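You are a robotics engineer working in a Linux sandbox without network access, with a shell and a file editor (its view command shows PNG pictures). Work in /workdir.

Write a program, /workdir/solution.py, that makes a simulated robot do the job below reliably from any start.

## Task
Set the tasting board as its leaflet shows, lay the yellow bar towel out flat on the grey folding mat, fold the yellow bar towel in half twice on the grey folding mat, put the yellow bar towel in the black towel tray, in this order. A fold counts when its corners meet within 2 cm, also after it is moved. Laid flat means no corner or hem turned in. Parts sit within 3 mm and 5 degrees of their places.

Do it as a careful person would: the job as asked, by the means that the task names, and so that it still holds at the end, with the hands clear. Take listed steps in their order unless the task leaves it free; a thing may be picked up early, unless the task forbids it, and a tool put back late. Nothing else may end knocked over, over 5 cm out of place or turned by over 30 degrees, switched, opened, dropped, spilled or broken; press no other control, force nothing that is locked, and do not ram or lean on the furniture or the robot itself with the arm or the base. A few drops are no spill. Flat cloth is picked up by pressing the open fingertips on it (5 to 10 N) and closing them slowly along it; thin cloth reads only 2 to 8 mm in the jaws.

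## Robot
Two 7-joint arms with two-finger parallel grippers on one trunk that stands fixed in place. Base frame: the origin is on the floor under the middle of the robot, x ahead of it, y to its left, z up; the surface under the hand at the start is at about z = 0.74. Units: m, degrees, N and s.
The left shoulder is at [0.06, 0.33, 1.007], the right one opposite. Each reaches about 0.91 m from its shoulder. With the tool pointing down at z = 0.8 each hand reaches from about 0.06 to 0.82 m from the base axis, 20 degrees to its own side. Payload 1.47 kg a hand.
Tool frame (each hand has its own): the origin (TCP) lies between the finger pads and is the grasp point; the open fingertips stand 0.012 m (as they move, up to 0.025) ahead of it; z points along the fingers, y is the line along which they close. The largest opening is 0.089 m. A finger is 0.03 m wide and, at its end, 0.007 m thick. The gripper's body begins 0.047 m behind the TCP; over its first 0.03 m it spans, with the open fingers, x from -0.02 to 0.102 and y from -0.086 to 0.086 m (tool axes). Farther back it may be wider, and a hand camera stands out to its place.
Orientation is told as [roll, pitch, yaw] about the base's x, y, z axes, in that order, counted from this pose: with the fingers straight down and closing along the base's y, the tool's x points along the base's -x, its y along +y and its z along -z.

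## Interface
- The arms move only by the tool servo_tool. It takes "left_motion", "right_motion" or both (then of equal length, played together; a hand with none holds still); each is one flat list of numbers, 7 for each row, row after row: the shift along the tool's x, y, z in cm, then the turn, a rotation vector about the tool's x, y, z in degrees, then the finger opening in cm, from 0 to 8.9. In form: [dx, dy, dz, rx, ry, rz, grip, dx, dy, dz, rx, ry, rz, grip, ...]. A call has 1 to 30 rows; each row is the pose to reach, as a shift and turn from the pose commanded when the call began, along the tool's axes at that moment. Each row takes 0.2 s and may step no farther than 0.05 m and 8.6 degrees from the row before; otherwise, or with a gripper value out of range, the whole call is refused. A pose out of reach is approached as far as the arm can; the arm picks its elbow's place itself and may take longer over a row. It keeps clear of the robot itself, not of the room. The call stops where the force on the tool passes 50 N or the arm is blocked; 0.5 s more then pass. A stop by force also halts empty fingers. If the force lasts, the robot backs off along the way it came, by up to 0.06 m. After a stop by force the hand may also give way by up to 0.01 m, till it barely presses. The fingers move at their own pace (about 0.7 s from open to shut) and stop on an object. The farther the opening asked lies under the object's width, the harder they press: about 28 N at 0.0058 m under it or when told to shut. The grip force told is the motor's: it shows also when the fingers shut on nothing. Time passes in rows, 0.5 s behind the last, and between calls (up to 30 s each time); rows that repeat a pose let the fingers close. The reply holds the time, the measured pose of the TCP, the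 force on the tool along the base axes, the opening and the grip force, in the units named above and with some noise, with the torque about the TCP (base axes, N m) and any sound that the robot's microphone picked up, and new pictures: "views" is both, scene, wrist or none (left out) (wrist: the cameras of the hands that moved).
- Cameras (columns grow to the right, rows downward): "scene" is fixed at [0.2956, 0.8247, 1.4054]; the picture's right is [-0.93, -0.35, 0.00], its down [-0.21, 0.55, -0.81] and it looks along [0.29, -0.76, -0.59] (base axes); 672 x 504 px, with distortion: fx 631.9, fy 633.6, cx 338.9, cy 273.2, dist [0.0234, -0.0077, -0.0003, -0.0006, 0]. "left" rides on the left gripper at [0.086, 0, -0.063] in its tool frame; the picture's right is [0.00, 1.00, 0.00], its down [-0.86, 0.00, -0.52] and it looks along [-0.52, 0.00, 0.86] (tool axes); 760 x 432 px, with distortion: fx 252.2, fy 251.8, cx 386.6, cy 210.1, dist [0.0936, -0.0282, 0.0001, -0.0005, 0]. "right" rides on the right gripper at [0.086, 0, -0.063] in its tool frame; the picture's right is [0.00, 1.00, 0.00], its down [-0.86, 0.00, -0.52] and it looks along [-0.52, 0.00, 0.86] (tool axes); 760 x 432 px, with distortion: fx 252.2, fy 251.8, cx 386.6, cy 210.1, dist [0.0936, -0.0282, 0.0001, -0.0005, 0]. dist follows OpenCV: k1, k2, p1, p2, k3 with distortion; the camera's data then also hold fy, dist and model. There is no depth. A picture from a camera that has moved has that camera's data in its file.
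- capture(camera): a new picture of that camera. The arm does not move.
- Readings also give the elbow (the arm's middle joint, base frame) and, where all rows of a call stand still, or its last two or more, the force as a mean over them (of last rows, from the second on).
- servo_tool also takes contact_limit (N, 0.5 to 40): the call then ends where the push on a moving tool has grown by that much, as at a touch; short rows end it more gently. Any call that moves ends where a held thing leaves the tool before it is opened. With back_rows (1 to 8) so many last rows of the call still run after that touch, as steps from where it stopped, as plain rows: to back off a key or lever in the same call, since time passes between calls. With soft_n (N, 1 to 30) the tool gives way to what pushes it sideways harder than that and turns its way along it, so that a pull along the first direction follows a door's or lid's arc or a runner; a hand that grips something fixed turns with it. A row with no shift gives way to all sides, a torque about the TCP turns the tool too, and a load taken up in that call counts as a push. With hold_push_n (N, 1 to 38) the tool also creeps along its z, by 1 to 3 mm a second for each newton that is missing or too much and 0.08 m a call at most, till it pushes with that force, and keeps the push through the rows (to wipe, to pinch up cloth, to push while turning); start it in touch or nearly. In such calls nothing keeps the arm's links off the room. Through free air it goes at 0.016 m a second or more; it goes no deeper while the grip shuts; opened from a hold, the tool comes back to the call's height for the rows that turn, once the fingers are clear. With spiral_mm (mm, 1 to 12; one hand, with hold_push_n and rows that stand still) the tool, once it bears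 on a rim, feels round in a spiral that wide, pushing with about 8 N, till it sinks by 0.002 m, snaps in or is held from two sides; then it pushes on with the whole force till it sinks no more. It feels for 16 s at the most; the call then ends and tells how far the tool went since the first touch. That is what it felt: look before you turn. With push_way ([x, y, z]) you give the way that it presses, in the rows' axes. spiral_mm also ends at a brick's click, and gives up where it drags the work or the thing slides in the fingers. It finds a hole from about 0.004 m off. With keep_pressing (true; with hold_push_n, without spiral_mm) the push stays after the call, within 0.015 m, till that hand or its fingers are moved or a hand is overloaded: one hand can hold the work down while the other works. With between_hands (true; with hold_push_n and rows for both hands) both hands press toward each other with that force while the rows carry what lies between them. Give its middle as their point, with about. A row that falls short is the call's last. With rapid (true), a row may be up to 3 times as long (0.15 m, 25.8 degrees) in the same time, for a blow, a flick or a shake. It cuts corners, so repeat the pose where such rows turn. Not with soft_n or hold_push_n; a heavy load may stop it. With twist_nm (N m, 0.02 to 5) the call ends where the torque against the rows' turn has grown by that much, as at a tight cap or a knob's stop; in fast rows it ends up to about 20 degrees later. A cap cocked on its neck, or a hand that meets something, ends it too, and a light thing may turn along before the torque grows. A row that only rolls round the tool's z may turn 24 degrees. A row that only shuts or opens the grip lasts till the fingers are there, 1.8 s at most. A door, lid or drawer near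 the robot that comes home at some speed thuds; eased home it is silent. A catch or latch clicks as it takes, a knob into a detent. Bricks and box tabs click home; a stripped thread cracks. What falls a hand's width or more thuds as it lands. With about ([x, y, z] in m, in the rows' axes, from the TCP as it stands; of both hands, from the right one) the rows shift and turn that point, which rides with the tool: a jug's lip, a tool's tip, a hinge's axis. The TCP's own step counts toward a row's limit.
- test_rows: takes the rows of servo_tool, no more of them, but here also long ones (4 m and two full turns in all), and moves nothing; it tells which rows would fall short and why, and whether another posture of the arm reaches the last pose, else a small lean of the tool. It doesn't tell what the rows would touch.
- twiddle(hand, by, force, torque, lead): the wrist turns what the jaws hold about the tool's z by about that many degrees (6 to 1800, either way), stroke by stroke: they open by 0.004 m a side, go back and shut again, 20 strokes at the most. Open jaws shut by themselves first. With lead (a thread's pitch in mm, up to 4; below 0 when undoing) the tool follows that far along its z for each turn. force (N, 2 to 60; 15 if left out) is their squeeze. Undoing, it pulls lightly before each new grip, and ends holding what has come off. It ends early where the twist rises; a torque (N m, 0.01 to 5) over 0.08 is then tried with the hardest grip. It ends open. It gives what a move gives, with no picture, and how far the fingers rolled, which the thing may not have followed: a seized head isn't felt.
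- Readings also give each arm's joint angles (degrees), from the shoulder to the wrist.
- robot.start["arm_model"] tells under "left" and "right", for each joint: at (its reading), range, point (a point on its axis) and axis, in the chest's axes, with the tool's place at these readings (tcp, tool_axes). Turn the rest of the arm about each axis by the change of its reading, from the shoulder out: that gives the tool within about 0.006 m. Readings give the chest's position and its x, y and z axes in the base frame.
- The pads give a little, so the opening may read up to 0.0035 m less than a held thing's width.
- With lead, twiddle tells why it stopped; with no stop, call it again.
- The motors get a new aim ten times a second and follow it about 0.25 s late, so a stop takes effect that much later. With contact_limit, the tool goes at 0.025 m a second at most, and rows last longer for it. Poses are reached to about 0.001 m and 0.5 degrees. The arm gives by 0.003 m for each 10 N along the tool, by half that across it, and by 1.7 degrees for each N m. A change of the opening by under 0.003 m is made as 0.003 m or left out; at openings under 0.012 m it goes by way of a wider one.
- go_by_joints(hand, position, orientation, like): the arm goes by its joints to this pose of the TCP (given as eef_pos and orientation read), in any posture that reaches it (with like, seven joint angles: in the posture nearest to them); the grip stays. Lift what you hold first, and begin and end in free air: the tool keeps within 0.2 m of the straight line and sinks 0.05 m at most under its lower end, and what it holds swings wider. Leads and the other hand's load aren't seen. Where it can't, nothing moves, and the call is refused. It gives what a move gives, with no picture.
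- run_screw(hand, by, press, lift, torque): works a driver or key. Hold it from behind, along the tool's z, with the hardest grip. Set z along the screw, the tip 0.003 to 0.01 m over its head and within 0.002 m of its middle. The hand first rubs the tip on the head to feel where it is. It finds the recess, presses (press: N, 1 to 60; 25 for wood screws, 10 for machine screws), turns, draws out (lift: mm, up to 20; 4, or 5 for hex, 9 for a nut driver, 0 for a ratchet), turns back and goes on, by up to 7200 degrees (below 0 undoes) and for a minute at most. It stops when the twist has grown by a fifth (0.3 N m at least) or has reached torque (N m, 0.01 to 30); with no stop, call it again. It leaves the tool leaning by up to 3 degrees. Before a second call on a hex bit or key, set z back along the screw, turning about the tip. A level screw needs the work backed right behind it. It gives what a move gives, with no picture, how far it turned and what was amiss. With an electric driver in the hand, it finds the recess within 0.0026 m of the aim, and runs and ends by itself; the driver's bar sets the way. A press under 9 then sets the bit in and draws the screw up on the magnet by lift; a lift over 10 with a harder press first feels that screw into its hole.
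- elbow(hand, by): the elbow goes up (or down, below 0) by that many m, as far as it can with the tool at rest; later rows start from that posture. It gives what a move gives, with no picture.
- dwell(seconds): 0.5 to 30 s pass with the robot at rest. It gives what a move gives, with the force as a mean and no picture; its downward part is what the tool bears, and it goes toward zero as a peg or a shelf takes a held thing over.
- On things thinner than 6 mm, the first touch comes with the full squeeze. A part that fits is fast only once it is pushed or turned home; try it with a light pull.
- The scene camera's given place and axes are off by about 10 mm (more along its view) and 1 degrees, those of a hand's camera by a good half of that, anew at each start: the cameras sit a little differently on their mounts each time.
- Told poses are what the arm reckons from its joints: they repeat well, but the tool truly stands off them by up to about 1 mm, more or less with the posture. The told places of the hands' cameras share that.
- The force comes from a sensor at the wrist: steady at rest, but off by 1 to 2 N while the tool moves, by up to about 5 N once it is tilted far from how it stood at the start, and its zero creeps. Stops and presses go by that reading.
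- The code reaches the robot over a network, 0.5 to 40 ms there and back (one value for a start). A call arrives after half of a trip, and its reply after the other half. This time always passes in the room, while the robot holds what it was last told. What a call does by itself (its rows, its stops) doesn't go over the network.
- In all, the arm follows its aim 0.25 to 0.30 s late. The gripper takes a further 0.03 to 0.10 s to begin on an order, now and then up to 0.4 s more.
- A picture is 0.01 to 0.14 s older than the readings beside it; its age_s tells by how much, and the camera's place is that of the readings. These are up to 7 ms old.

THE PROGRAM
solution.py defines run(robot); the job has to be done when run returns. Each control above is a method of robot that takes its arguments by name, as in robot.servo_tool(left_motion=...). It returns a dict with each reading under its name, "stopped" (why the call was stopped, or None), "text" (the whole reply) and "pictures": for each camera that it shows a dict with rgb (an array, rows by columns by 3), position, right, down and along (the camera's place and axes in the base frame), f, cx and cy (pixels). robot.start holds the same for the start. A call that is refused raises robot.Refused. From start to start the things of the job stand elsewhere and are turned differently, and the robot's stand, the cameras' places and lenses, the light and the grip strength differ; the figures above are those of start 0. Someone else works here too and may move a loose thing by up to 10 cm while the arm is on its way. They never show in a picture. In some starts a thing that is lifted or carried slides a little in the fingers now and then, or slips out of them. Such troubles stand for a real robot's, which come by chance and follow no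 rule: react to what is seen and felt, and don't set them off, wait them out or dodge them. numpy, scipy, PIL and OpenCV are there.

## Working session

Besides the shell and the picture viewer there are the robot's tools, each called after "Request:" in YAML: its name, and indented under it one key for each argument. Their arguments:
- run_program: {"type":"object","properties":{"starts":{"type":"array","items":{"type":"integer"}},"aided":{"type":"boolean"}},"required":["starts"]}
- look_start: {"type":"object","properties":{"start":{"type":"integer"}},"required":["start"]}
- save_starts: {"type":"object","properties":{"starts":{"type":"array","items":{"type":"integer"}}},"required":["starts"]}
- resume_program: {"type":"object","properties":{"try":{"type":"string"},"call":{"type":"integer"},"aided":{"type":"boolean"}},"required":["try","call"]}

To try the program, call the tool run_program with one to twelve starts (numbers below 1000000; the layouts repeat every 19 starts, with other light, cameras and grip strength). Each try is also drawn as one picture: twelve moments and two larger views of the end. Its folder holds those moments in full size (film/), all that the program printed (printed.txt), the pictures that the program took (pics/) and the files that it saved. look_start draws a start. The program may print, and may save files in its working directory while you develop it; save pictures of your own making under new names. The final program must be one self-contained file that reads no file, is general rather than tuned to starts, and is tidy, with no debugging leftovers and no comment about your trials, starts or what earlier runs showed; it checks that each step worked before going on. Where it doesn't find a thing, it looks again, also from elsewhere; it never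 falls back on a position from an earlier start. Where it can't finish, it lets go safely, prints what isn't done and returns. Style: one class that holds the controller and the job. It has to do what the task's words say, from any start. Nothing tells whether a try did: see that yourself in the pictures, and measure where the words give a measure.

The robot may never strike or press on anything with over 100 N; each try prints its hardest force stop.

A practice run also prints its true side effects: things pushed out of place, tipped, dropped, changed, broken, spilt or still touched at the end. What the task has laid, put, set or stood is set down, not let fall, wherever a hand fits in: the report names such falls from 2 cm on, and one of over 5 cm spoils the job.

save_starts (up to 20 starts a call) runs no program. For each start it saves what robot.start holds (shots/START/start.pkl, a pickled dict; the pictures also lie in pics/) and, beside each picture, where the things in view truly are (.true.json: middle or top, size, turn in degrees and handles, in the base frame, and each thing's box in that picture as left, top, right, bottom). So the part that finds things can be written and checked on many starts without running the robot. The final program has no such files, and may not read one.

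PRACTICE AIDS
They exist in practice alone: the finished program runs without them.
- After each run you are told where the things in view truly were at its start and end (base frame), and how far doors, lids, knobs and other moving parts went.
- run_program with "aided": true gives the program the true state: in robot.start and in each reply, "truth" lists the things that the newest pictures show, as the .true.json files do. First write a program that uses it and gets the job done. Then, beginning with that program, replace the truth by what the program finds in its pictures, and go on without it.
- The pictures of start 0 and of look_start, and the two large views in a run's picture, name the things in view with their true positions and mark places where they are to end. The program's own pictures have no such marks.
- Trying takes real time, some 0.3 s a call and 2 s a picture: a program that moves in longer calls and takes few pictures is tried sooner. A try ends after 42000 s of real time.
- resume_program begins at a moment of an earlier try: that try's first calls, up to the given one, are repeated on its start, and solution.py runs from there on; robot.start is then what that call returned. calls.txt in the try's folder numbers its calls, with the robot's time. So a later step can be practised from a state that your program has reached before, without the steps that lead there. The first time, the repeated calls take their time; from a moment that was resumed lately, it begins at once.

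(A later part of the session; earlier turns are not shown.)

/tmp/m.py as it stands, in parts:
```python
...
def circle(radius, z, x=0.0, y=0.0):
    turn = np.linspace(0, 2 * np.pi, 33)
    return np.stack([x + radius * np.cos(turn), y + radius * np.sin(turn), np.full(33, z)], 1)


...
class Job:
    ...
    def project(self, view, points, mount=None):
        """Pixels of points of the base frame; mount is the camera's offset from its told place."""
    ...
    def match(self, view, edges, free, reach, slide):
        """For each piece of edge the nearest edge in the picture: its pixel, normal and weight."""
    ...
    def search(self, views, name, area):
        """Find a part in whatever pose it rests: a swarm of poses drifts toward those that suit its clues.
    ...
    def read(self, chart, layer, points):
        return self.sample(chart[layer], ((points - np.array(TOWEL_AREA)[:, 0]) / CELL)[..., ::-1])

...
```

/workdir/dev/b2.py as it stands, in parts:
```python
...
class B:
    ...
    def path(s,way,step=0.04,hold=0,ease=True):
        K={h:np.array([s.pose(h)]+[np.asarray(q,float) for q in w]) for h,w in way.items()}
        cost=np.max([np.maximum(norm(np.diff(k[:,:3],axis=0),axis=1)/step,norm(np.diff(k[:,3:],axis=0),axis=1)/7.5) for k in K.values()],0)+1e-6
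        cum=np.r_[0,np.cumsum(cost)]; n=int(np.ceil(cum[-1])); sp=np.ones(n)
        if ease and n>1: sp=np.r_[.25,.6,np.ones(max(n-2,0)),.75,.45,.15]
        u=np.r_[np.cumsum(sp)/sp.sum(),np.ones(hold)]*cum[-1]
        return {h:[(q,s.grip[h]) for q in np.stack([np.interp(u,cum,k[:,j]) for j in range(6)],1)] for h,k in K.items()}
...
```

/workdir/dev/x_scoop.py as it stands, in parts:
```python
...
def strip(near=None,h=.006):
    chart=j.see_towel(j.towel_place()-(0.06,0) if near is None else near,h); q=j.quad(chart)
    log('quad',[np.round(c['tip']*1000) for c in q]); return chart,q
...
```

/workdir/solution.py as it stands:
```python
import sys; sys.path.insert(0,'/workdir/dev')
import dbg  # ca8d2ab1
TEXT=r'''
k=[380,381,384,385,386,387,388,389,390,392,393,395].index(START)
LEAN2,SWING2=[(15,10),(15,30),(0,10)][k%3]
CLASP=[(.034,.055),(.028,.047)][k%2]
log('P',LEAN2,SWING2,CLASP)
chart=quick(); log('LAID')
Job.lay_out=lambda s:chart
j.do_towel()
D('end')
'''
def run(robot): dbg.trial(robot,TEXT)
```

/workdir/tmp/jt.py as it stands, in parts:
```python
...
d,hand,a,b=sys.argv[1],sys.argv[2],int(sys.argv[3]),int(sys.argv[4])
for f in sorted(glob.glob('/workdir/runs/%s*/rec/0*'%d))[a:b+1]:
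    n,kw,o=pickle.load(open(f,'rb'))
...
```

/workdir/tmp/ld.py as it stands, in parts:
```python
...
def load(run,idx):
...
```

```bash
cd /workdir && cat dev/dbg.py tmp/x.sh tmp/mk.sh; cat tmp/pics.py
```

```text
"Records every call so that a try can be replayed offline."
import pickle, numpy as np, os, glob, traceback, time
np.set_printoptions(precision=3,suppress=True,linewidth=220)
def log(*a):
    with open('log.txt','a') as f: print(*[round(x,3) if isinstance(x,float) else x for x in a],file=f)
class Rec:
    def __init__(s,r):
        s.r=r; s.Refused=r.Refused; s.start=r.start; s.n=0; os.makedirs('rec',exist_ok=True); s.save('start',{},r.start)
    job=None
    def save(s,name,kw,out):
        pickle.dump((name,kw,dict(out)),open('rec/%04d_%s.pkl'%(s.n,name),'wb'))
        if s.job and name=='capture': pickle.dump({k:v for k,v in s.job.__dict__.items() if k not in('robot','reading')},open('rec/state_%04d.pkl'%s.n,'wb'))
        s.n+=1
    def __getattr__(s,name):
        def f(**kw):
            out=getattr(s.r,name)(**kw); s.save(name,kw,out)
            if name=='capture':
                t=[t for t in out.get('truth') or [] if 'towel' in t['name'] and 'own_corners' in t]
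                if t:
                    c=np.array(t[0]['own_corners']); d=[np.linalg.norm(c[a]-c[b]) for a,b in ((0,1),(3,2),(0,3),(1,2),(0,2),(1,3))]
                    t=[str(np.round(c*1000).astype(int).tolist()).replace(' ',''),'top',int(t[0]['top_z']*1000),'open',t[0]['lies_open'],'d',*[int(x*1000) for x in d]]
                log('#%d look'%(s.n-1),kw['camera'],*t)
            elif name=='servo_tool':
                ex=[l for l in out['text'].split('\n') if ':' not in l or len(l)>110]
                if ex and 'as much as was asked' not in ex[0] and 'contact_limit' not in kw: log('#%d !!'%(s.n-1),str(ex)[:300])
            elif name=='test_rows' and 'short' in out['text']: log('#%d test'%(s.n-1),out['text'].replace('\n',' ')[:400])
            return out
        return f
def launch(robot,step=None):
    src=''.join(open(f).read() for f in sorted(glob.glob('/workdir/src/*.py'))); open('main.py','w').write(src)
    g={}; exec(compile(src,'main.py','exec'),g); g['Job'].note=lambda s,*a:log('  t%.0f'%s.reading['time_s'],*a); g['print']=lambda *a:(log('PRINT',*a),print(*a))
    try:
        r=Rec(robot); j=r.job=g['Job'](r)
        if step: step(j,g)
        else: j.run()
    except Exception as e: log(traceback.format_exc()); print('EXC',repr(e)[:100])
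def trial(robot,text):
    "Run the text with src and dev/x.py in its namespace; j is the job."
    def step(j,g):
        g.update(j=j,log=log); exec(compile(open('/workdir/dev/x.py').read(),'x.py','exec'),g); exec(compile(text,'trial','exec'),g)
    launch(robot,step)
# x.sh < trial text : makes solution.py
cd /workdir; { printf "import sys; sys.path.insert(0,'/workdir/dev')\nimport dbg  # %s\nTEXT=r'''\n" "$(cat src/*.py dev/x.py | md5sum | cut -c1-8)"; cat; printf "'''\ndef run(robot): dbg.trial(robot,TEXT)\n"; } > solution.py
# stub that runs src/ with recording; the checksum tells versions apart
cd /workdir; cat src/*.py > /tmp/m.py; python tmp/lint.py || exit 1
printf "import sys; sys.path.insert(0,'/workdir/dev')\nimport dbg  # %s\ndef run(robot): dbg.launch(robot)\n" "$(md5sum < /tmp/m.py | cut -c1-8)" > solution.py
import sys,glob,pickle,cv2,numpy as np
# pics.py out cols scale crop|- dir:idx,idx ...
out,cols,sc,crop=sys.argv[1],int(sys.argv[2]),float(sys.argv[3]),sys.argv[4]; ims=[]
for a in sys.argv[5:]:
    d,ix=a.split(':')
    for i in ix.split(','):
        n,kw,o=pickle.load(open(glob.glob('/workdir/runs/%s/rec/%04d*'%(d,int(i)))[0],'rb')); im=o['pictures'][kw['camera']]['rgb'][:,:,::-1]
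        if crop!='-': c=list(map(int,crop.split(','))); im=im[c[1]:c[3],c[0]:c[2]]
        im=cv2.resize(im,None,fx=sc,fy=sc,interpolation=cv2.INTER_CUBIC if sc>1 else cv2.INTER_AREA); cv2.putText(im,d.split('t')[-1]+' #'+i,(4,16),0,.5,(0,0,255),1); ims.append(im)
H=max(i.shape[0] for i in ims);W=max(i.shape[1] for i in ims); o=np.zeros(((len(ims)+cols-1)//cols*H,cols*W,3),np.uint8)
for k,i in enumerate(ims): o[k//cols*H:k//cols*H+i.shape[0],k%cols*W:k%cols*W+i.shape[1]]=i
cv2.imwrite(out,o)
```

```bash
cd /workdir && for s in 380 381 384 390 392; do echo == $s; grep look runs/090_start$s/log.txt | tail -10 | cut -c1-110 | head -8; done; python tmp/pics.py tmp/a.png 4 .62 100,0,660,432 090_start381:159,167,169,171 090_start380:164,172,174,176
```

```text
== 380
#156 look right [[482,-168,802],[456,-155,747],[488,-148,749],[486,-146,741]] top 802 open 0.25 d 62 8 64 32 5
#162 look right [[489,-136,750],[463,-148,747],[488,-148,747],[486,-146,741]] top 773 open 0.26 d 28 6 13 24 1
#164 look right [[489,-136,750],[463,-148,747],[488,-148,747],[486,-146,741]] top 773 open 0.26 d 28 6 13 24 1
#172 look left [[436,-132,779],[424,-155,788],[424,-142,771],[413,-147,765]] top 898 open 0.15 d 27 13 30 21 1
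#174 look left [[435,-132,779],[424,-155,788],[424,-142,771],[413,-148,765]] top 898 open 0.15 d 27 13 30 21 1
#176 look left [[435,-132,779],[424,-155,788],[424,-142,771],[413,-147,765]] top 898 open 0.15 d 27 13 30 21 1
#180 look left [[419,-140,776],[419,-162,789],[412,-152,770],[408,-152,767]] top 897 open 0.15 d 25 5 18 22 15
#188 look left [[772,98,1076],[767,116,1055],[773,125,1063],[759,150,1041]] top 1076 open 0.09 d 28 36 64 13 2
== 381
#153 look right [[483,-93,779],[481,-90,760],[488,-92,752],[489,-90,746]] top 782 open 0.26 d 19 6 33 10 27 16
#157 look right [[488,-84,748],[488,-86,743],[490,-90,743],[490,-89,741]] top 763 open 0.27 d 5 2 8 4 8 4
#159 look right [[488,-84,748],[488,-86,743],[490,-90,743],[490,-89,741]] top 763 open 0.27 d 5 2 8 4 8 4
#167 look left [[418,-93,786],[397,-117,758],[508,-103,751],[509,-101,744]] top 895 open 0.24 d 42 7 100 112 9
#169 look left [[419,-93,786],[398,-116,758],[508,-103,751],[509,-101,744]] top 895 open 0.24 d 41 7 99 110 96
#171 look left [[419,-93,786],[397,-116,758],[508,-103,751],[509,-101,744]] top 895 open 0.24 d 42 7 99 111 96
#175 look left [[410,-96,785],[395,-110,764],[508,-103,751],[509,-101,744]] top 895 open 0.25 d 29 7 107 113 1
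#183 look left [[689,164,1096],[661,189,1064],[591,116,754],[591,118,746]] top 1096 open 0.16 d 49 8 366 326 3
== 384
#150 look right [[484,-111,796],[478,-91,774],[493,-88,749],[493,-90,747]] top 796 open 0.26 d 30 2 54 29 53 3
#154 look right [[489,-79,760],[486,-80,749],[494,-87,744],[495,-89,742]] top 769 open 0.26 d 11 3 21 11 18 14
#156 look right [[489,-79,760],[486,-80,749],[494,-87,744],[495,-89,742]] top 769 open 0.26 d 11 3 21 11 18 14
#164 look left [[424,-83,787],[410,-97,757],[514,-100,749],[514,-102,746]] top 894 open 0.25 d 35 3 100 104 99
#166 look left [[424,-83,787],[410,-98,757],[514,-100,749],[514,-102,746]] top 894 open 0.25 d 36 3 100 104 99
#168 look left [[424,-83,787],[410,-98,757],[514,-100,749],[514,-102,746]] top 894 open 0.25 d 36 3 100 104 99
#172 look left [[419,-88,786],[398,-110,762],[514,-100,749],[514,-102,746]] top 894 open 0.25 d 38 3 104 117 1
#180 look left [[747,169,1102],[694,186,1058],[631,103,749],[635,106,746]] top 1102 open 0.16 d 70 5 378 326 3
== 390
#211 look right [[483,-7,794],[492,-34,786],[488,1,743],[493,-3,747]] top 795 open 0.25 d 29 7 48 55 51 49
#215 look right [[488,20,741],[496,2,757],[488,1,742],[495,-2,741]] top 765 open 0.26 d 25 7 23 17 19 16
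#217 look right [[488,20,741],[496,2,757],[488,1,742],[495,-2,741]] top 765 open 0.26 d 25 7 23 17 19 16
#225 look left [[427,29,775],[450,12,773],[425,14,766],[433,14,764]] top 893 open 0.15 d 28 8 19 26 17 19
#227 look left [[427,29,776],[451,12,773],[425,14,766],[433,14,764]] top 893 open 0.15 d 29 8 20 27 18 20
#229 look left [[427,29,776],[451,12,773],[425,14,766],[433,14,764]] top 893 open 0.15 d 29 8 20 27 18 20
#233 look left [[401,15,772],[427,6,768],[399,-4,762],[409,1,760]] top 893 open 0.14 d 27 11 20 30 21 20
#241 look left [[709,222,1083],[709,213,1055],[730,283,1067],[728,225,1061]] top 1083 open 0.08 d 29 58 29 74 
== 392
#188 look right [[474,-38,794],[492,-48,779],[486,-26,741],[490,-34,751]] top 794 open 0.26 d 25 13 46 44 55 3
#192 look right [[481,-9,745],[497,-33,754],[486,-26,741],[493,-33,741]] top 766 open 0.27 d 30 9 27 18 18 13
#194 look right [[481,-9,745],[497,-33,754],[486,-26,741],[493,-33,741]] top 766 open 0.27 d 30 9 27 18 18 13
#202 look left [[402,-15,773],[428,-23,769],[399,-47,750],[412,-36,751]] top 894 open 0.15 d 27 17 32 42 39 27
#204 look left [[402,-15,773],[429,-23,770],[399,-47,750],[412,-36,751]] top 894 open 0.15 d 28 17 32 43 39 28
#206 look left [[402,-15,773],[428,-23,769],[399,-47,750],[412,-36,752]] top 894 open 0.15 d 27 17 31 42 39 26
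#210 look left [[397,-20,772],[415,-34,766],[392,-43,754],[404,-40,752]] top 894 open 0.14 d 23 12 29 27 29 18
#218 look left [[655,202,1082],[660,194,1060],[665,233,1057],[676,207,1060]] top 1082 open 0.07 d 23 28 30 39 
```

View /workdir/tmp/a.png

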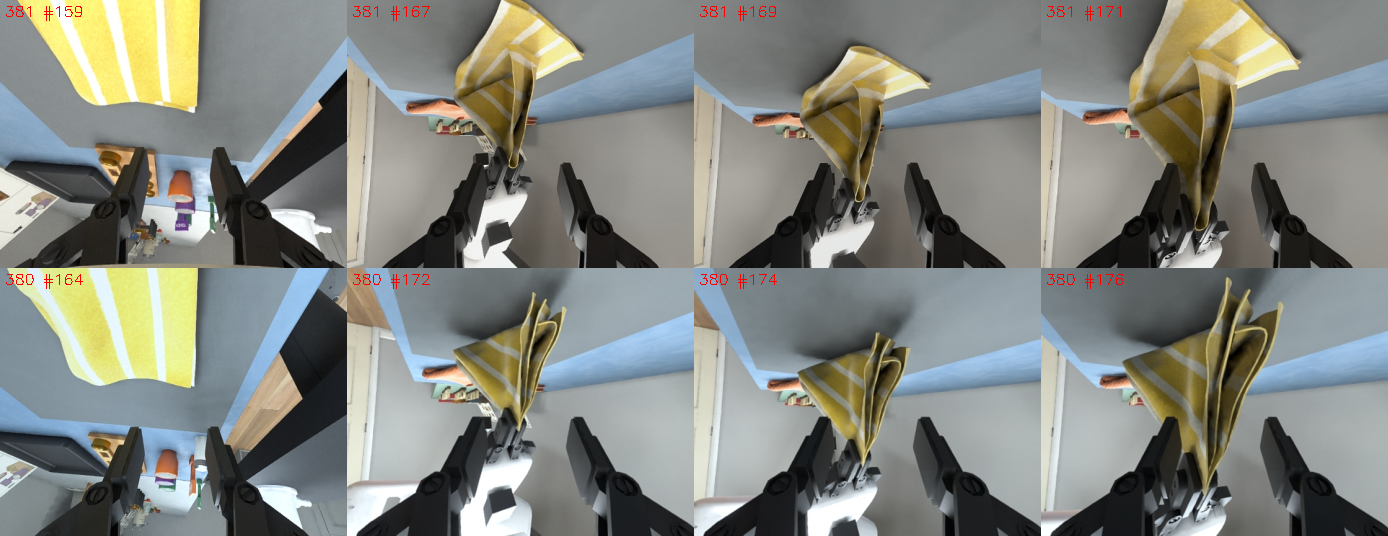

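```bash
cd /workdir && cat > tmp/tr.py <<'E'
import sys,re,glob,json,numpy as np
# tr.py run-prefix : corners relative to D at each look after LAID, between the notes
for d in sorted(glob.glob('/workdir/runs/%s*'%sys.argv[1])):
    L=open(d+'/log.txt').read().split('\n'); 
    if 'LAID' not in L: continue
    print('==',d[-12:],L[0]); last=None; on=False; frm=sys.argv[2] if len(sys.argv)>2 else 'FOLD1'; to=sys.argv[3] if len(sys.argv)>3 else 'zzz'
    prev=''
    for l in L[L.index('LAID'):]:
        m=re.match(r'(#\d+) look \w+ (\[\[.*?\]\]) top (\d+)',l)
        if frm in l and not on: on=True; print(prev)
        if m:
            c=np.array(json.loads(m[2])); s='%s D%s A-B%s C-D%s A-D%s top %s'%(m[1],c[3],c[0]-c[1],c[2]-c[3],c[0]-c[3],m[3]); s=re.sub(r'\[ +','[',re.sub(' +',' ',s)); prev=s
            if on and (last is None or abs(c-last).max()>3): print(s)
            last=c
        elif on and re.search('lifter|clasp|RuntimeE',l): print('    ',l.strip()[:60])
        if on and to in l: break
E
python tmp/tr.py 090 FOLD1 FOLD2
```

```text
== 090_start380 P 15 10 (0.034, 0.055)
#127 D[484 -49 743] A-B[-9 -8 -12] C-D[2 -2 8] A-D[-6 -414 -1] top 758
     t288 lifter 1.38 2.4
#137 D[484 -70 743] A-B[-12 -9 3] C-D[1 -3 8] A-D[-75 -382 39] top 909
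     t309 clasp 2.4
#145 D[484 -71 743] A-B[-36 -3 4] C-D[1 -2 8] A-D[-85 -376 42] top 909
#152 D[486 -148 743] A-B[-12 -55 4] C-D[1 -2 8] A-D[-19 -310 208] top 958
#156 D[486 -146 741] A-B[26 -13 55] C-D[2 -2 8] A-D[-4 -22 61] top 802
#162 D[486 -146 741] A-B[26 12 3] C-D[2 -2 6] A-D[3 10 9] top 773
== 090_start381 P 15 30 (0.028, 0.047)
#124 D[485 -17 747] A-B[-6 -3 -9] C-D[0 -2 6] A-D[-3 -411 -4] top 758
     t289 lifter 1.68 2.8
#134 D[487 -35 747] A-B[-15 2 2] C-D[-1 -3 6] A-D[-88 -377 33] top 908
     t308 clasp 2.8
#142 D[487 -36 747] A-B[-27 6 -1] C-D[-1 -2 6] A-D[-84 -376 35] top 908
#149 D[487 -98 747] A-B[2 -20 6] C-D[-1 -2 6] A-D[-16 -282 209] top 956
#153 D[489 -90 746] A-B[2 -3 19] C-D[-1 -2 6] A-D[-6 -3 33] top 782
#157 D[490 -89 741] A-B[0 2 5] C-D[0 -1 2] A-D[-2 5 7] top 763
== 090_start384 P 0 10 (0.034, 0.055)
#121 D[487 -3 747] A-B[-4 -8 -10] C-D[-1 1 2] A-D[-3 -415 -6] top 759
     t277 lifter 1.78 2.9
#131 D[489 -21 747] A-B[-25 7 2] C-D[-1 1 2] A-D[-102 -373 34] top 909
     t297 clasp 2.9
#139 D[488 -24 747] A-B[-26 5 5] C-D[0 2 2] A-D[-94 -373 39] top 909
#146 D[489 -97 747] A-B[6 -26 11] C-D[-1 2 2] A-D[-9 -281 216] top 963
#150 D[493 -90 747] A-B[6 -20 22] C-D[0 2 2] A-D[-9 -21 49] top 796
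#154 D[495 -89 742] A-B[3 1 11] C-D[-1 2 2] A-D[-6 10 18] top 769
== 090_start385 P 15 10 (0.028, 0.047)
#126 D[486 7 748] A-B[-7 -9 -9] C-D[-1 3 3] A-D[-3 -411 -7] top 759
     t293 lifter 1.78 2.8
#136 D[487 -11 748] A-B[-26 4 2] C-D[-1 3 3] A-D[-99 -373 32] top 908
     t313 clasp 2.8
#144 D[487 -13 748] A-B[-28 4 5] C-D[-2 3 3] A-D[-93 -374 37] top 908
#151 D[487 -76 748] A-B[1 -34 6] C-D[-1 4 3] A-D[-19 -292 210] top 959
#155 D[490 -63 747] A-B[2 -17 23] C-D[-1 3 2] A-D[-9 -18 48] top 795
#159 D[491 -63 741] A-B[-1 5 7] C-D[-1 4 1] A-D[-3 15 7] top 769
== 090_start386 P 15 30 (0.034, 0.055)
#127 D[488 -31 741] A-B[-7 -5 -7] C-D[-3 -3 11] A-D[-6 -413 2] top 758
     t296 lifter 2.48 2.2
#137 D[488 -49 741] A-B[-11 -6 3] C-D[-3 -2 11] A-D[-81 -383 39] top 907
     t315 clasp 3.0
#145 D[487 -50 741] A-B[-12 -4 2] C-D[-2 -2 11] A-D[-70 -382 41] top 907
#152 D[490 -122 741] A-B[-3 -18 7] C-D[-3 -2 11] A-D[-9 -279 218] top 959
#156 D[490 -120 741] A-B[4 -4 22] C-D[-2 -2 11] A-D[-3 -2 45] top 788
#160 D[491 -118 741] A-B[0 3 1] C-D[-2 -2 2] A-D[-1 8 8] top 775
== 090_start388 P 15 10 (0.034, 0.055)
== 090_start389 P 15 30 (0.028, 0.047)
#171 D[489 77 750] A-B[-1 -9 6] C-D[-5 9 -9] A-D[-4 -410 -3] top 756
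     t384 lifter -0.22 1.7
#181 D[486 63 750] A-B[9 -14 4] C-D[-6 8 -9] A-D[-97 -346 6] top 887
     t413 clasp 2.6
#189 D[486 62 750] A-B[13 -9 8] C-D[-6 9 -9] A-D[-48 -343 7] top 887
#196 D[481 -1 750] A-B[-7 11 6] C-D[-5 9 -9] A-D[-13 -269 185] top 940
#200 D[487 4 750] A-B[-7 9 -3] C-D[-5 9 -9] A-D[-18 -3 7] top 771
#204 D[488 4 747] A-B[-6 6 -6] C-D[-6 9 -6] A-D[-18 1 1] top 766
== 090_start390 P 0 10 (0.034, 0.055)
#182 D[490 95 748] A-B[-2 -8 4] C-D[-5 4 -5] A-D[-5 -413 5] top 757
     t413 lifter 0.48 4.8
#192 D[492 76 748] A-B[9 -18 11] C-D[-6 5 -5] A-D[-83 -390 25] top 897
     t433 clasp 3.0
#207 D[493 -4 748] A-B[-1 29 25] C-D[-6 4 -5] A-D[-21 -264 221] top 969
#211 D[493 -3 747] A-B[-9 27 8] C-D[-5 4 -4] A-D[-10 -4 47] top 795
#215 D[495 -2 741] A-B[-8 18 -16] C-D[-7 3 1] A-D[-7 22 0] top 765
== 090_start392 P 15 10 (0.028, 0.047)
#159 D[490 41 750] A-B[0 -10 4] C-D[-3 9 -9] A-D[-6 -412 -5] top 757
     t363 lifter 0.58 2.4
#169 D[489 15 751] A-B[10 -25 13] C-D[-4 9 -10] A-D[-91 -378 33] top 893
     t383 clasp 2.8
#177 D[489 15 751] A-B[-4 -18 14] C-D[-4 9 -10] A-D[-88 -381 34] top 893
#184 D[489 -42 751] A-B[-18 2 18] C-D[-4 8 -10] A-D[-30 -289 214] top 965
#188 D[490 -34 751] A-B[-18 10 15] C-D[-4 8 -10] A-D[-16 -4 43] top 794
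#192 D[493 -33 741] A-B[-16 24 -9] C-D[-7 7 0] A-D[-12 24 4] top 766
== 090_start393 P 15 30 (0.034, 0.055)
#114 D[484 46 741] A-B[-8 -6 -11] C-D[1 0 9] A-D[-4 -411 2] top 759
     RuntimeError: the towel is not where it was
== 090_start395 P 0 10 (0.028, 0.047)
```

```bash
cd /workdir && grep look runs/090_start393/log.txt | tail -3 | cut -c1-130; grep look runs/090_start395/log.txt | tail -3 | cut -c1-130; grep look runs/090_start388/log.txt | tail -3 | cut -c1-130;  grep look runs/090_start387/log.txt | tail -2 | cut -c1-130; grep -B1 'flat?' runs/090_start392/log.txt | grep look | cut -c1-130;  grep -B1 'flat?' runs/090_start390/log.txt | grep look | cut -c1-130; cat tmp/ld.py
```

```text
#103 look right [[285,-354,741],[549,-363,753],[563,42,742],[295,48,747]] top 753 open 0.99 d 264 268 402 405 483 483
#114 look right [[480,-365,743],[488,-359,754],[485,46,750],[484,46,741]] top 759 open 0.52 d 14 9 411 405 411 405
#116 look left [[480,-365,743],[488,-359,754],[485,46,750],[484,46,741]] top 759 open 0.52 d 14 9 411 405 411 405
#109 look right [[228,-374,749],[491,-367,751],[491,24,755],[225,38,741]] top 756 open 0.98 d 263 266 412 391 477 484
#111 look right [[228,-374,749],[491,-367,751],[491,24,755],[225,38,741]] top 756 open 0.98 d 263 266 412 391 477 484
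#113 look left [[228,-374,749],[491,-367,751],[491,24,755],[225,38,741]] top 756 open 0.98 d 263 266 412 391 477 484
#161 look right [[284,-444,741],[549,-452,749],[560,-53,755],[289,-37,741]] top 755 open 1.0 d 265 271 407 399 478 489
#163 look left [[284,-444,741],[549,-452,749],[560,-53,755],[289,-37,741]] top 755 open 1.0 d 265 271 407 399 478 489
#164 look right [[284,-444,741],[549,-452,749],[560,-53,755],[289,-37,741]] top 755 open 1.0 d 265 271 407 399 478 489
#181 look right [[235,-352,741],[501,-352,749],[496,57,743],[229,51,741]] top 750 open 1.0 d 266 267 403 409 485 486
#183 look right [[235,-352,741],[501,-352,749],[496,57,743],[229,51,741]] top 750 open 1.0 d 266 267 403 409 485 486
#30 look right [[593,130,741],[637,-19,743],[611,-149,744],[579,64,742]] top 765 open 0.44 d 155 215 67 132 279 101
#57 look right [[258,-3,743],[267,-258,752],[661,-274,742],[673,-4,742]] top 752 open 0.99 d 255 270 415 394 485 479
#85 look right [[240,-354,751],[495,-343,751],[507,56,743],[245,51,743]] top 751 open 0.99 d 255 262 405 399 489 466
#99 look right [[239,-354,750],[503,-348,748],[504,59,743],[244,50,741]] top 751 open 1.0 d 264 260 404 407 490 474
#108 look right [[239,-354,750],[503,-348,748],[504,59,743],[244,49,741]] top 751 open 1.0 d 264 260 403 407 490 474
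#136 look right [[499,-375,741],[235,-353,747],[249,54,747],[513,33,747]] top 751 open 1.0 d 264 264 408 407 496 475
#145 look right [[499,-375,741],[235,-353,747],[249,54,747],[518,37,748]] top 749 open 1.0 d 264 269 412 407 496 481
#31 look right [[632,180,741],[700,43,743],[699,-85,743],[629,113,742]] top 765 open 0.43 d 152 210 67 128 273 99
#39 look right [[589,155,741],[655,16,743],[656,-111,743],[585,88,742]] top 765 open 0.44 d 153 211 67 127 274 100
#69 look right [[256,-3,741],[266,-262,752],[662,-264,743],[667,6,743]] top 752 open 0.99 d 259 270 411 396 482 482
#97 look right [[288,-296,741],[549,-283,752],[553,116,743],[295,106,741]] top 753 open 1.0 d 261 258 402 399 489 464
#111 look right [[284,-290,741],[551,-283,750],[546,124,743],[288,113,741]] top 750 open 1.0 d 267 258 403 407 489 475
#120 look right [[284,-290,741],[551,-283,750],[546,124,743],[288,112,741]] top 750 open 1.0 d 267 258 402 407 489 474
#154 look right [[560,-306,744],[297,-296,752],[283,101,742],[536,100,749]] top 754 open 0.99 d 263 253 406 397 492 462
#168 look right [[563,-300,744],[294,-302,749],[280,105,741],[549,114,746]] top 750 open 1.0 d 269 269 414 407 494 487
"load src and a recorded capture"
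import glob,pickle,numpy as np
np.set_printoptions(precision=3,suppress=True,linewidth=200)
exec(''.join(open(f).read() for f in sorted(glob.glob('/workdir/src/*.py'))))
Job.note=lambda s,*a:None
def load(run,idx):
    d='/workdir/runs/%s/rec/'%run
    j=Job.__new__(Job); j.__dict__.update(pickle.load(open(d+'state_%04d.pkl'%idx,'rb')))
    n,kw,o=pickle.load(open(d+'%04d_capture.pkl'%idx,'rb'))
    k=idx-1
    while True:
        r=pickle.load(open(glob.glob(d+'%04d_*'%k)[0],'rb'))[2]; k-=1
        if 'left_eef_pos' in r: break
    j.reading=r; return j,j.view(o['pictures'][kw['camera']],kw['camera']),o
def captures(run): return sorted(int(f.split('/')[-1][:4]) for f in glob.glob('/workdir/runs/%s/rec/*_capture.pkl'%run))
```

```bash
cd /workdir && python tmp/pics.py tmp/a.png 4 .62 100,0,660,432 090_start393:116 090_start395:109,111,113 090_start388:163,164 090_start387:181 090_start392:99
```

```text
(no output)
```

View /workdir/tmp/a.png

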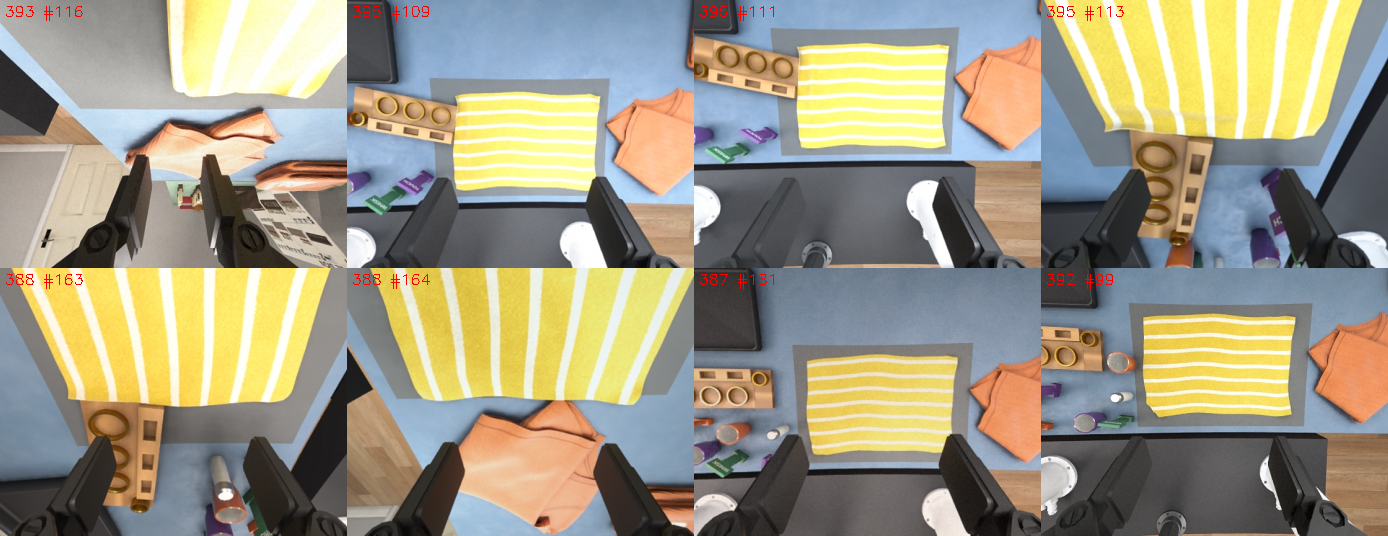

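```bash
cd /workdir && cat > tmp/mv.py <<'E'
import sys,glob,pickle,numpy as np
# mv.py prefix : jumps of the things' true places
for d in sorted(glob.glob('/workdir/runs/%s*'%sys.argv[1])):
    last={}; out=[]
    for f in sorted(glob.glob(d+'/rec/0*')):
        if not(f.endswith('capture.pkl') or f.endswith('start.pkl')): continue
        n,kw,o=pickle.load(open(f,'rb'))
        for t in o.get('truth') or []:
            k=[k for k in ('middle','top','centre') if k in t]
            if not k or 'bar towel' in t['name']: continue
            p=np.array(t[k[0]])
            if t['name'] in last and np.linalg.norm(p-last[t['name']])>.008: out.append('#%s %s %s'%(f.split('/')[-1][:4],t['name'][-14:],np.round((p-last[t['name']])*1000).astype(int)))
            last[t['name']]=p
    print(d[-12:],'; '.join(out))
E
python tmp/mv.py 090; python tmp/mv.py 049 | cut -c1-250
```

```text
090_start380 
090_start381 #0023 tasting board [-2 26  0]; #0136 orange t-shirt [ 10   4 -21]; #0142 orange t-shirt [-10  -4  21]; #0142 orange t-shirt [ 10   4 -21]
090_start384 
090_start385 #0023 tasting board [-10  36   0]; #0114 orange t-shirt [ 10   4 -21]; #0115 orange t-shirt [-10  -4  21]; #0115 orange t-shirt [ 10   4 -21]; #0128 orange t-shirt [-10  -4  21]; #0128 orange t-shirt [ 10   4 -21]; #0136 orange t-shirt [-10  -4  21]; #0136 orange t-shirt [ 10   4 -21]; #0138 orange t-shirt [-10  -4  21]; #0138 orange t-shirt [ 10   4 -21]; #0140 orange t-shirt [-10  -4  21]; #0140 orange t-shirt [ 10   4 -21]; #0141 orange t-shirt [-10  -4  21]; #0141 orange t-shirt [ 10   4 -21]; #0144 orange t-shirt [-10  -4  21]; #0144 orange t-shirt [ 10   4 -21]; #0151 orange t-shirt [-10  -4  21]
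090_start386 #0115 orange t-shirt [ 10   4 -21]; #0116 orange t-shirt [-10  -4  21]; #0116 orange t-shirt [ 10   4 -21]
090_start387 
090_start388 #0023 tasting board [ 52 -28   0]; #0023 el tray inside [15  0  0]; #0023 ack towel tray [15  0  0]; #0163 orange t-shirt [ 10   4 -21]; #0164 orange t-shirt [-10  -4  21]; #0164 orange t-shirt [ 10   4 -21]
090_start389 #0121 orange t-shirt [ 10   4 -21]; #0128 orange t-shirt [-10  -4  21]; #0159 orange t-shirt [ 10   4 -21]; #0160 orange t-shirt [-10  -4  21]; #0160 orange t-shirt [ 10   4 -21]; #0238 el tray inside [-1 11  0]; #0238 ack towel tray [-1 11  0]
090_start390 #0138 orange t-shirt [ 10   4 -21]; #0194 orange t-shirt [-10  -4  21]
090_start392 #0083 reen name sign [-2 10  0]; #0118 orange t-shirt [ 10   4 -21]; #0169 orange t-shirt [-10  -4  21]; #0169 orange t-shirt [ 10   4 -21]; #0171 orange t-shirt [-10  -4  21]; #0171 orange t-shirt [ 10   4 -21]; #0173 orange t-shirt [-10  -4  21]; #0173 orange t-shirt [ 10   4 -21]; #0174 orange t-shirt [-10  -4  21]; #0174 orange t-shirt [ 10   4 -21]; #0177 orange t-shirt [-10  -4  21]; #0177 orange t-shirt [ 10   4 -21]
090_start393 
090_start395 #0023 tasting board [10 42  0]
049_start324 #0118 orange t-shirt [ 10   4 -21]; #0119 orange t-shirt [-10  -4  21]; #0119 orange t-shirt [ 10   4 -21]
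049_start325 #0103 orange t-shirt [ 10   4 -21]; #0104 orange t-shirt [-10  -4  21]; #0104 orange t-shirt [ 10   4 -21]
049_start326 
049_start327 
049_start329 #0117 orange t-shirt [ 10   4 -21]; #0118 orange t-shirt [-10  -4  21]; #0118 orange t-shirt [ 10   4 -21]
049_start332 #0128 orange t-shirt [ 10   4 -21]; #0135 orange t-shirt [-10  -4  21]; #0166 orange t-shirt [ 10   4 -21]; #0167 orange t-shirt [-10  -4  21]; #0167 orange t-shirt [ 10   4 -21]
049_start333 #0120 orange t-shirt [ 10   4 -21]; #0127 orange t-shirt [-10  -4  21]
049_start334 #0112 orange t-shirt [ 10   4 -21]; #0113 orange t-shirt [-10  -4  21]; #0113 orange t-shirt [ 10   4 -21]
049_start337 #0109 orange t-shirt [ 10   4 -21]; #0110 orange t-shirt [-10  -4  21]; #0110 orange t-shirt [ 10   4 -21]
049_start339 #0040 orange t-shirt [-10  -4  21]; #0061 orange t-shirt [ 10   4 -21]; #0061 orange t-shirt [-10  -4  21]
049_start340 #0115 orange t-shirt [ 10   4 -21]; #0116 orange t-shirt [-10  -4  21]; #0116 orange t-shirt [ 10   4 -21]
049_start341 
```

```bash
cd /workdir && cat > tmp/b.py <<'E'
import sys,glob,pickle,numpy as np
d='/workdir/runs/'+sys.argv[1]
for f in sorted(glob.glob(d+'/rec/0*'))[:int(sys.argv[2])]:
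    n,kw,o=pickle.load(open(f,'rb'))
    t=[t for t in o.get('truth') or [] if 'tasting board' in t['name']]
    print(f.split('/')[-1][:-4],o.get('left_eef_pos'),o.get('stopped'),[{k:v for k,v in x.items() if k in('middle','turn','turn_deg')} for x in t][:1])
E
python tmp/b.py 090_start388 26 | cut -c1-200 | tail -16; sed -n 1,400p src/40_board.py | grep -n "def " 
```

```text
0010_capture None None [{}]
0011_servo_tool [0.4647, 0.0798, 0.9206] None [{}]
0012_capture None None [{}]
0013_servo_tool [0.4353, 0.11, 0.9203] None [{}]
0014_capture None None [{}]
0015_servo_tool [0.4647, 0.1404, 0.9203] None [{}]
0016_capture None None [{}]
0017_servo_tool [0.4698, -0.0672, 0.8806] None [{}]
0018_capture None None [{}]
0019_servo_tool [0.4685, -0.0573, 0.7807] None [{}]
0020_servo_tool [0.4719, -0.0349, 0.7749] stopped in row 9 (left hand): the force on the tool changed by as much as was asked; the commanded pose now lies on the row's line, as far along as the tool g
0021_servo_tool [0.4696, -0.051, 0.9001] None [{}]
0022_servo_tool [0.3803, 0.1903, 1.0603] None [{}]
0023_capture None None [{}]
0024_servo_tool [0.4508, 0.1197, 1.0604] None [{}]
0025_capture None None [{}]
3:    def seat(self, name):
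6:    def seated(self, name):
14:    def stands(self, name):
18:    def others(self, name=None):
25:    def fit_part(self, views, name, pose, slide=0, hiders=()):
36:    def fit_board(self, views, slide=0):
43:    def look_around(self, xy, yaws):
51:    def find_board(self, views):
65:    def find_part(self, views, name):
77:    def coloured(self, views, name, pose):
82:        def amount(kind):
87:    def survey(self, wanted):
111:    def grips(self, name):
135:    def room(self, name, tool, opening):
149:    def choose_grip(self, name, skip=0):
167:    def close_on(self, name, grip, width, short=0.004):
182:    def take_part(self, name):
184:        def above(z, turn=0):
207:    def take_fallen(self, name, attempt):
227:    def put_aside(self):
252:    def check_held(self, view):
266:    def seat_yaw(self, name):
271:    def over_seat(self, name, yaw, gap):
280:    def seat_part(self, name):
307:    def confirm(self, name):
319:    def set_part(self, name):
339:    def set_board(self):
```

```bash
cd /workdir && sed -i "s/if k in('middle','turn','turn_deg')/if k not in('name','box','size','handles')/" tmp/b.py && python tmp/b.py 090_start388 24 | cut -c1-260 | tail -9 | sed 's/stopped in.*\[{/STOP [{/'; sed -n 36,110p src/40_board.py; sed -n 305,345p src/40_board.py; python tmp/pics.py tmp/a.png 3 .62 100,0,660,432 090_start388:16,18,23
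```

```text
0015_servo_tool [0.4647, 0.1404, 0.9203] None [{'centre': [0.465, 0.11, 0.752], 'yaw': 91.0, 'tilt': 0, 'foot_top_z': [0.74, 0.764]}]
0016_capture None None [{'centre': [0.465, 0.11, 0.752], 'yaw': 91.0, 'tilt': 0, 'foot_top_z': [0.74, 0.764]}]
0017_servo_tool [0.4698, -0.0672, 0.8806] None [{'centre': [0.465, 0.11, 0.752], 'yaw': 91.0, 'tilt': 0, 'foot_top_z': [0.74, 0.764]}]
0018_capture None None [{'centre': [0.465, 0.11, 0.752], 'yaw': 91.0, 'tilt': 0, 'foot_top_z': [0.74, 0.764]}]
0019_servo_tool [0.4685, -0.0573, 0.7807] None [{'centre': [0.51, 0.061, 0.752], 'yaw': 79.0, 'tilt': 0, 'foot_top_z': [0.74, 0.764]}]
0020_servo_tool [0.4719, -0.0349, 0.7749] STOP [{'centre': [0.517, 0.082, 0.752], 'yaw': 81.0, 'tilt': 0
0021_servo_tool [0.4696, -0.051, 0.9001] None [{'centre': [0.517, 0.082, 0.752], 'yaw': 81.0, 'tilt': 0, 'foot_top_z': [0.74, 0.764]}]
0022_servo_tool [0.3803, 0.1903, 1.0603] None [{'centre': [0.517, 0.082, 0.752], 'yaw': 81.0, 'tilt': 0, 'foot_top_z': [0.74, 0.764]}]
0023_capture None None [{'centre': [0.517, 0.082, 0.752], 'yaw': 81.0, 'tilt': 0, 'foot_top_z': [0.74, 0.764]}]
    def fit_board(self, views, slide=0):
        """Bring the board's pose up to date; False if it isn't where it was."""
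        pose, share = self.fit(views, BOARD, self.board, (0.01, 0.01, 0, 0, 0, 3), slide=slide, hiders=self.others())
        if share > 0.6:
            self.board = pose
        return share > 0.6

    def look_around(self, xy, yaws):
        """Close views of a place from several sides."""
        views = []
        for yaw in yaws:
            self.travel({LEFT: aim(xy + 0.03 * unit(yaw), 0.92, yaw, -8 * unit(yaw))}, grip=OPEN)
            views.append(self.look(LEFT))
        return views

    def find_board(self, views):
        """Find the board. The first time, it also serves to calibrate the left hand's camera."""
        slack, fits, mount = (0.02, 0.02, 0, 0, 0, 5), [], self.mount[LEFT]
        for (pose, _), flip in itertools.product(self.candidates(views, BOARD, None, 2), (0, 180)):
            fits.append(self.fit(views, BOARD, pose @ frame((0, 0), flip, 0), slack, slide=10, calibrate=self.board is None))
            self.mount[LEFT] = mount
        pose, share = max(fits, key=lambda fit: fit[1], default=(None, 0))
        if share > 0.3 and self.board is None:
            pose, share = self.calibrate(views + self.look_around(pose[:2, 3], (270, 180, 90)), BOARD, pose, slack)
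        if share < (0.65 if self.board is None else 0.42):
            return False
        self.board = pose
        return True

    def find_part(self, views, name):
        shape, colour, _ = PARTS[name]
        if self.coloured(views, name, self.seat(name)):
            pose, share = self.fit_part(views, name, self.seat(name))
            if share > 0.48:
                return pose
        for pose, score in self.candidates(views, shape, colour, 4):
            pose, share = self.fit_part(views, name, pose)
            if share > 0.42 and share * score > 0.22 and self.coloured(views, name, pose):
                return pose
        return None

    def coloured(self, views, name, pose):
        """Whether what stands at a pose has the part's colour."""
        shape, colour, _ = PARTS[name]
        points = carry(pose, np.vstack([clue[2] for clue in shape['clues'][:2]]))

        def amount(kind):
            return sum(self.sample(view[kind] * view['free'], self.project(view, points)).sum() for view in views)
        rivals = max(amount(other) for other in COLUMNS if other != colour)
        return amount(colour) > max(rivals, 0.07 * amount('free'))

    def survey(self, wanted):
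        """Find the board and the parts from above; look from other places too while a wanted one is missing."""
        views = []
        for shift, height in (((0, 0), 1.06), ((0.08, -0.1), 1.04), ((-0.04, 0.05), 1.02), ((0.15, 0), 1.08)):
            views = views[-2:]
            for *xy, yaw in ((0.38, 0.19, 90), (0.45, 0.12, 180), (0.45, 0.38, 180), (0.38, 0.40, 270)):
                self.travel({LEFT: aim(vec(*xy) + shift, height, yaw)}, grip=None if self.held else OPEN)
                views.append(self.look(LEFT))
            if not self.find_board(views):
                continue
            found = {name: self.find_part(views, name) for name in PARTS if not (self.held and self.held[0] == name)}
            self.parts = {name: pose for name, pose in found.items() if pose is not None}
            for name in [name for name in found if name not in self.parts]:
                pose, share = self.search(views, name, PARTS_AREA)
                self.note('search', name, share, pose[:3, 3], pose[:3, 2])
                if share > 0.42:
                    self.parts[name] = pose
            if self.mat is None:
                self.mat = self.find_flat(views, MAT, 0.55)
            if self.mat is not None and all(name in self.parts for name in wanted):
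                return views
        missing = [name for name in wanted if name not in self.parts] + ['board or the mat']
        raise RuntimeError(f'cannot find the {missing[0]}')

        return False

    def confirm(self, name):
        """Whether a close look shows the part standing in its place."""
        self.travel({LEFT: aim(self.seat(name)[:2, 3], 0.885, self.seat_yaw(name))}, clear=0.885, grip=OPEN)
        self.go(LEFT, rest=2)
        view = self.look(LEFT)
        pose, share = self.fit_part([view], name, self.seat(name))
        self.note('set', name, share, (pose - self.seat(name))[:2, 3] * 1000)
        if share > 0.5 and self.fit_board([view]) and self.coloured([view], name, pose):
            self.parts[name] = pose
            return self.seated(name)
        return False

    def set_part(self, name):
        """Bring a part to its place. Returns whether it was not there yet."""
        misses = 0
        for turn in range(10):
            if name not in self.parts:
                self.survey([name])
            if self.seated(name) or norm((self.parts[name] - self.seat(name))[:3, 3]) < 0.015 and self.confirm(name):
                return turn > 0
            if not self.stands(name) or misses % 3 == 2:
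                if self.take_fallen(name, misses):
                    self.put_aside()
                    misses = 0
                    continue
            elif self.take_part(name) and self.seat_part(name) and self.confirm(name):
                return True
            misses += 1
            self.held = None
            self.parts.pop(name, None)
        raise RuntimeError(f'the {name} is not in its place')

    def set_board(self):
        """Put every part in its place, and look the board over till that needs no more handling."""
        for _ in range(4):
            self.survey(PARTS)
            if not any([self.set_part(name) for name in PARTS]):
                return
        raise RuntimeError('not every part stays in its place')
```

View /workdir/tmp/a.png

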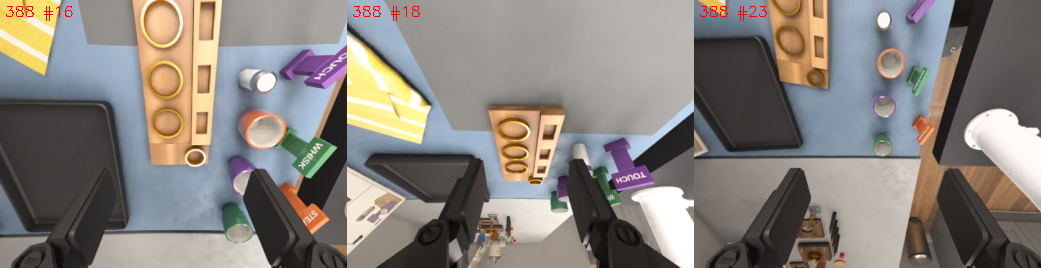

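```bash
cd /workdir && cat > tmp/zc.py <<'E'
import sys,re; sys.path.insert(0,'tmp')
from ld import *
# zc.py out corner(0..3) run:idx ... : zoom on a true corner
ims=[]
for a in sys.argv[3:]:
    run,ix=a.split(':')
    for i in ix.split(','):
        j,v,o=load(run,int(i)); c=np.array([t for t in o['truth'] if 'bar towel' in t['name']][0]['own_corners'])
        u,w=j.project(v,c[[int(sys.argv[2])]])[0].astype(int); im=np.pad(o['pictures'][v['camera']]['rgb'][:,:,::-1],((40,40),(40,40),(0,0)))[w+10:w+70,u+10:u+70]
        im=cv2.resize(im,None,fx=3.5,fy=3.5,interpolation=cv2.INTER_CUBIC); cv2.circle(im,(105,105),2,(0,0,255),-1); cv2.putText(im,run[-3:]+' #'+i,(4,16),0,.5,(0,0,255),1); ims.append(im)
n=6; ims+=[ims[0]*0]*(-len(ims)%n); cv2.imwrite(sys.argv[1],np.vstack([np.hstack(ims[k:k+n]) for k in range(0,len(ims),n)]))
E
for s in 380 381 384 385 386 389 390 392 393; do echo -n "090_start$s:"; grep -B1 'flat?' runs/090_start$s/log.txt | grep -A1 'open \(1.0\|0.9\)' | grep look | sed 's/ .*//; s/#//' | sed -n 2,3p | paste -sd,; done > tmp/args; python tmp/zc.py tmp/a.png 3 $(cat tmp/args)
```

```text
(no output)
```

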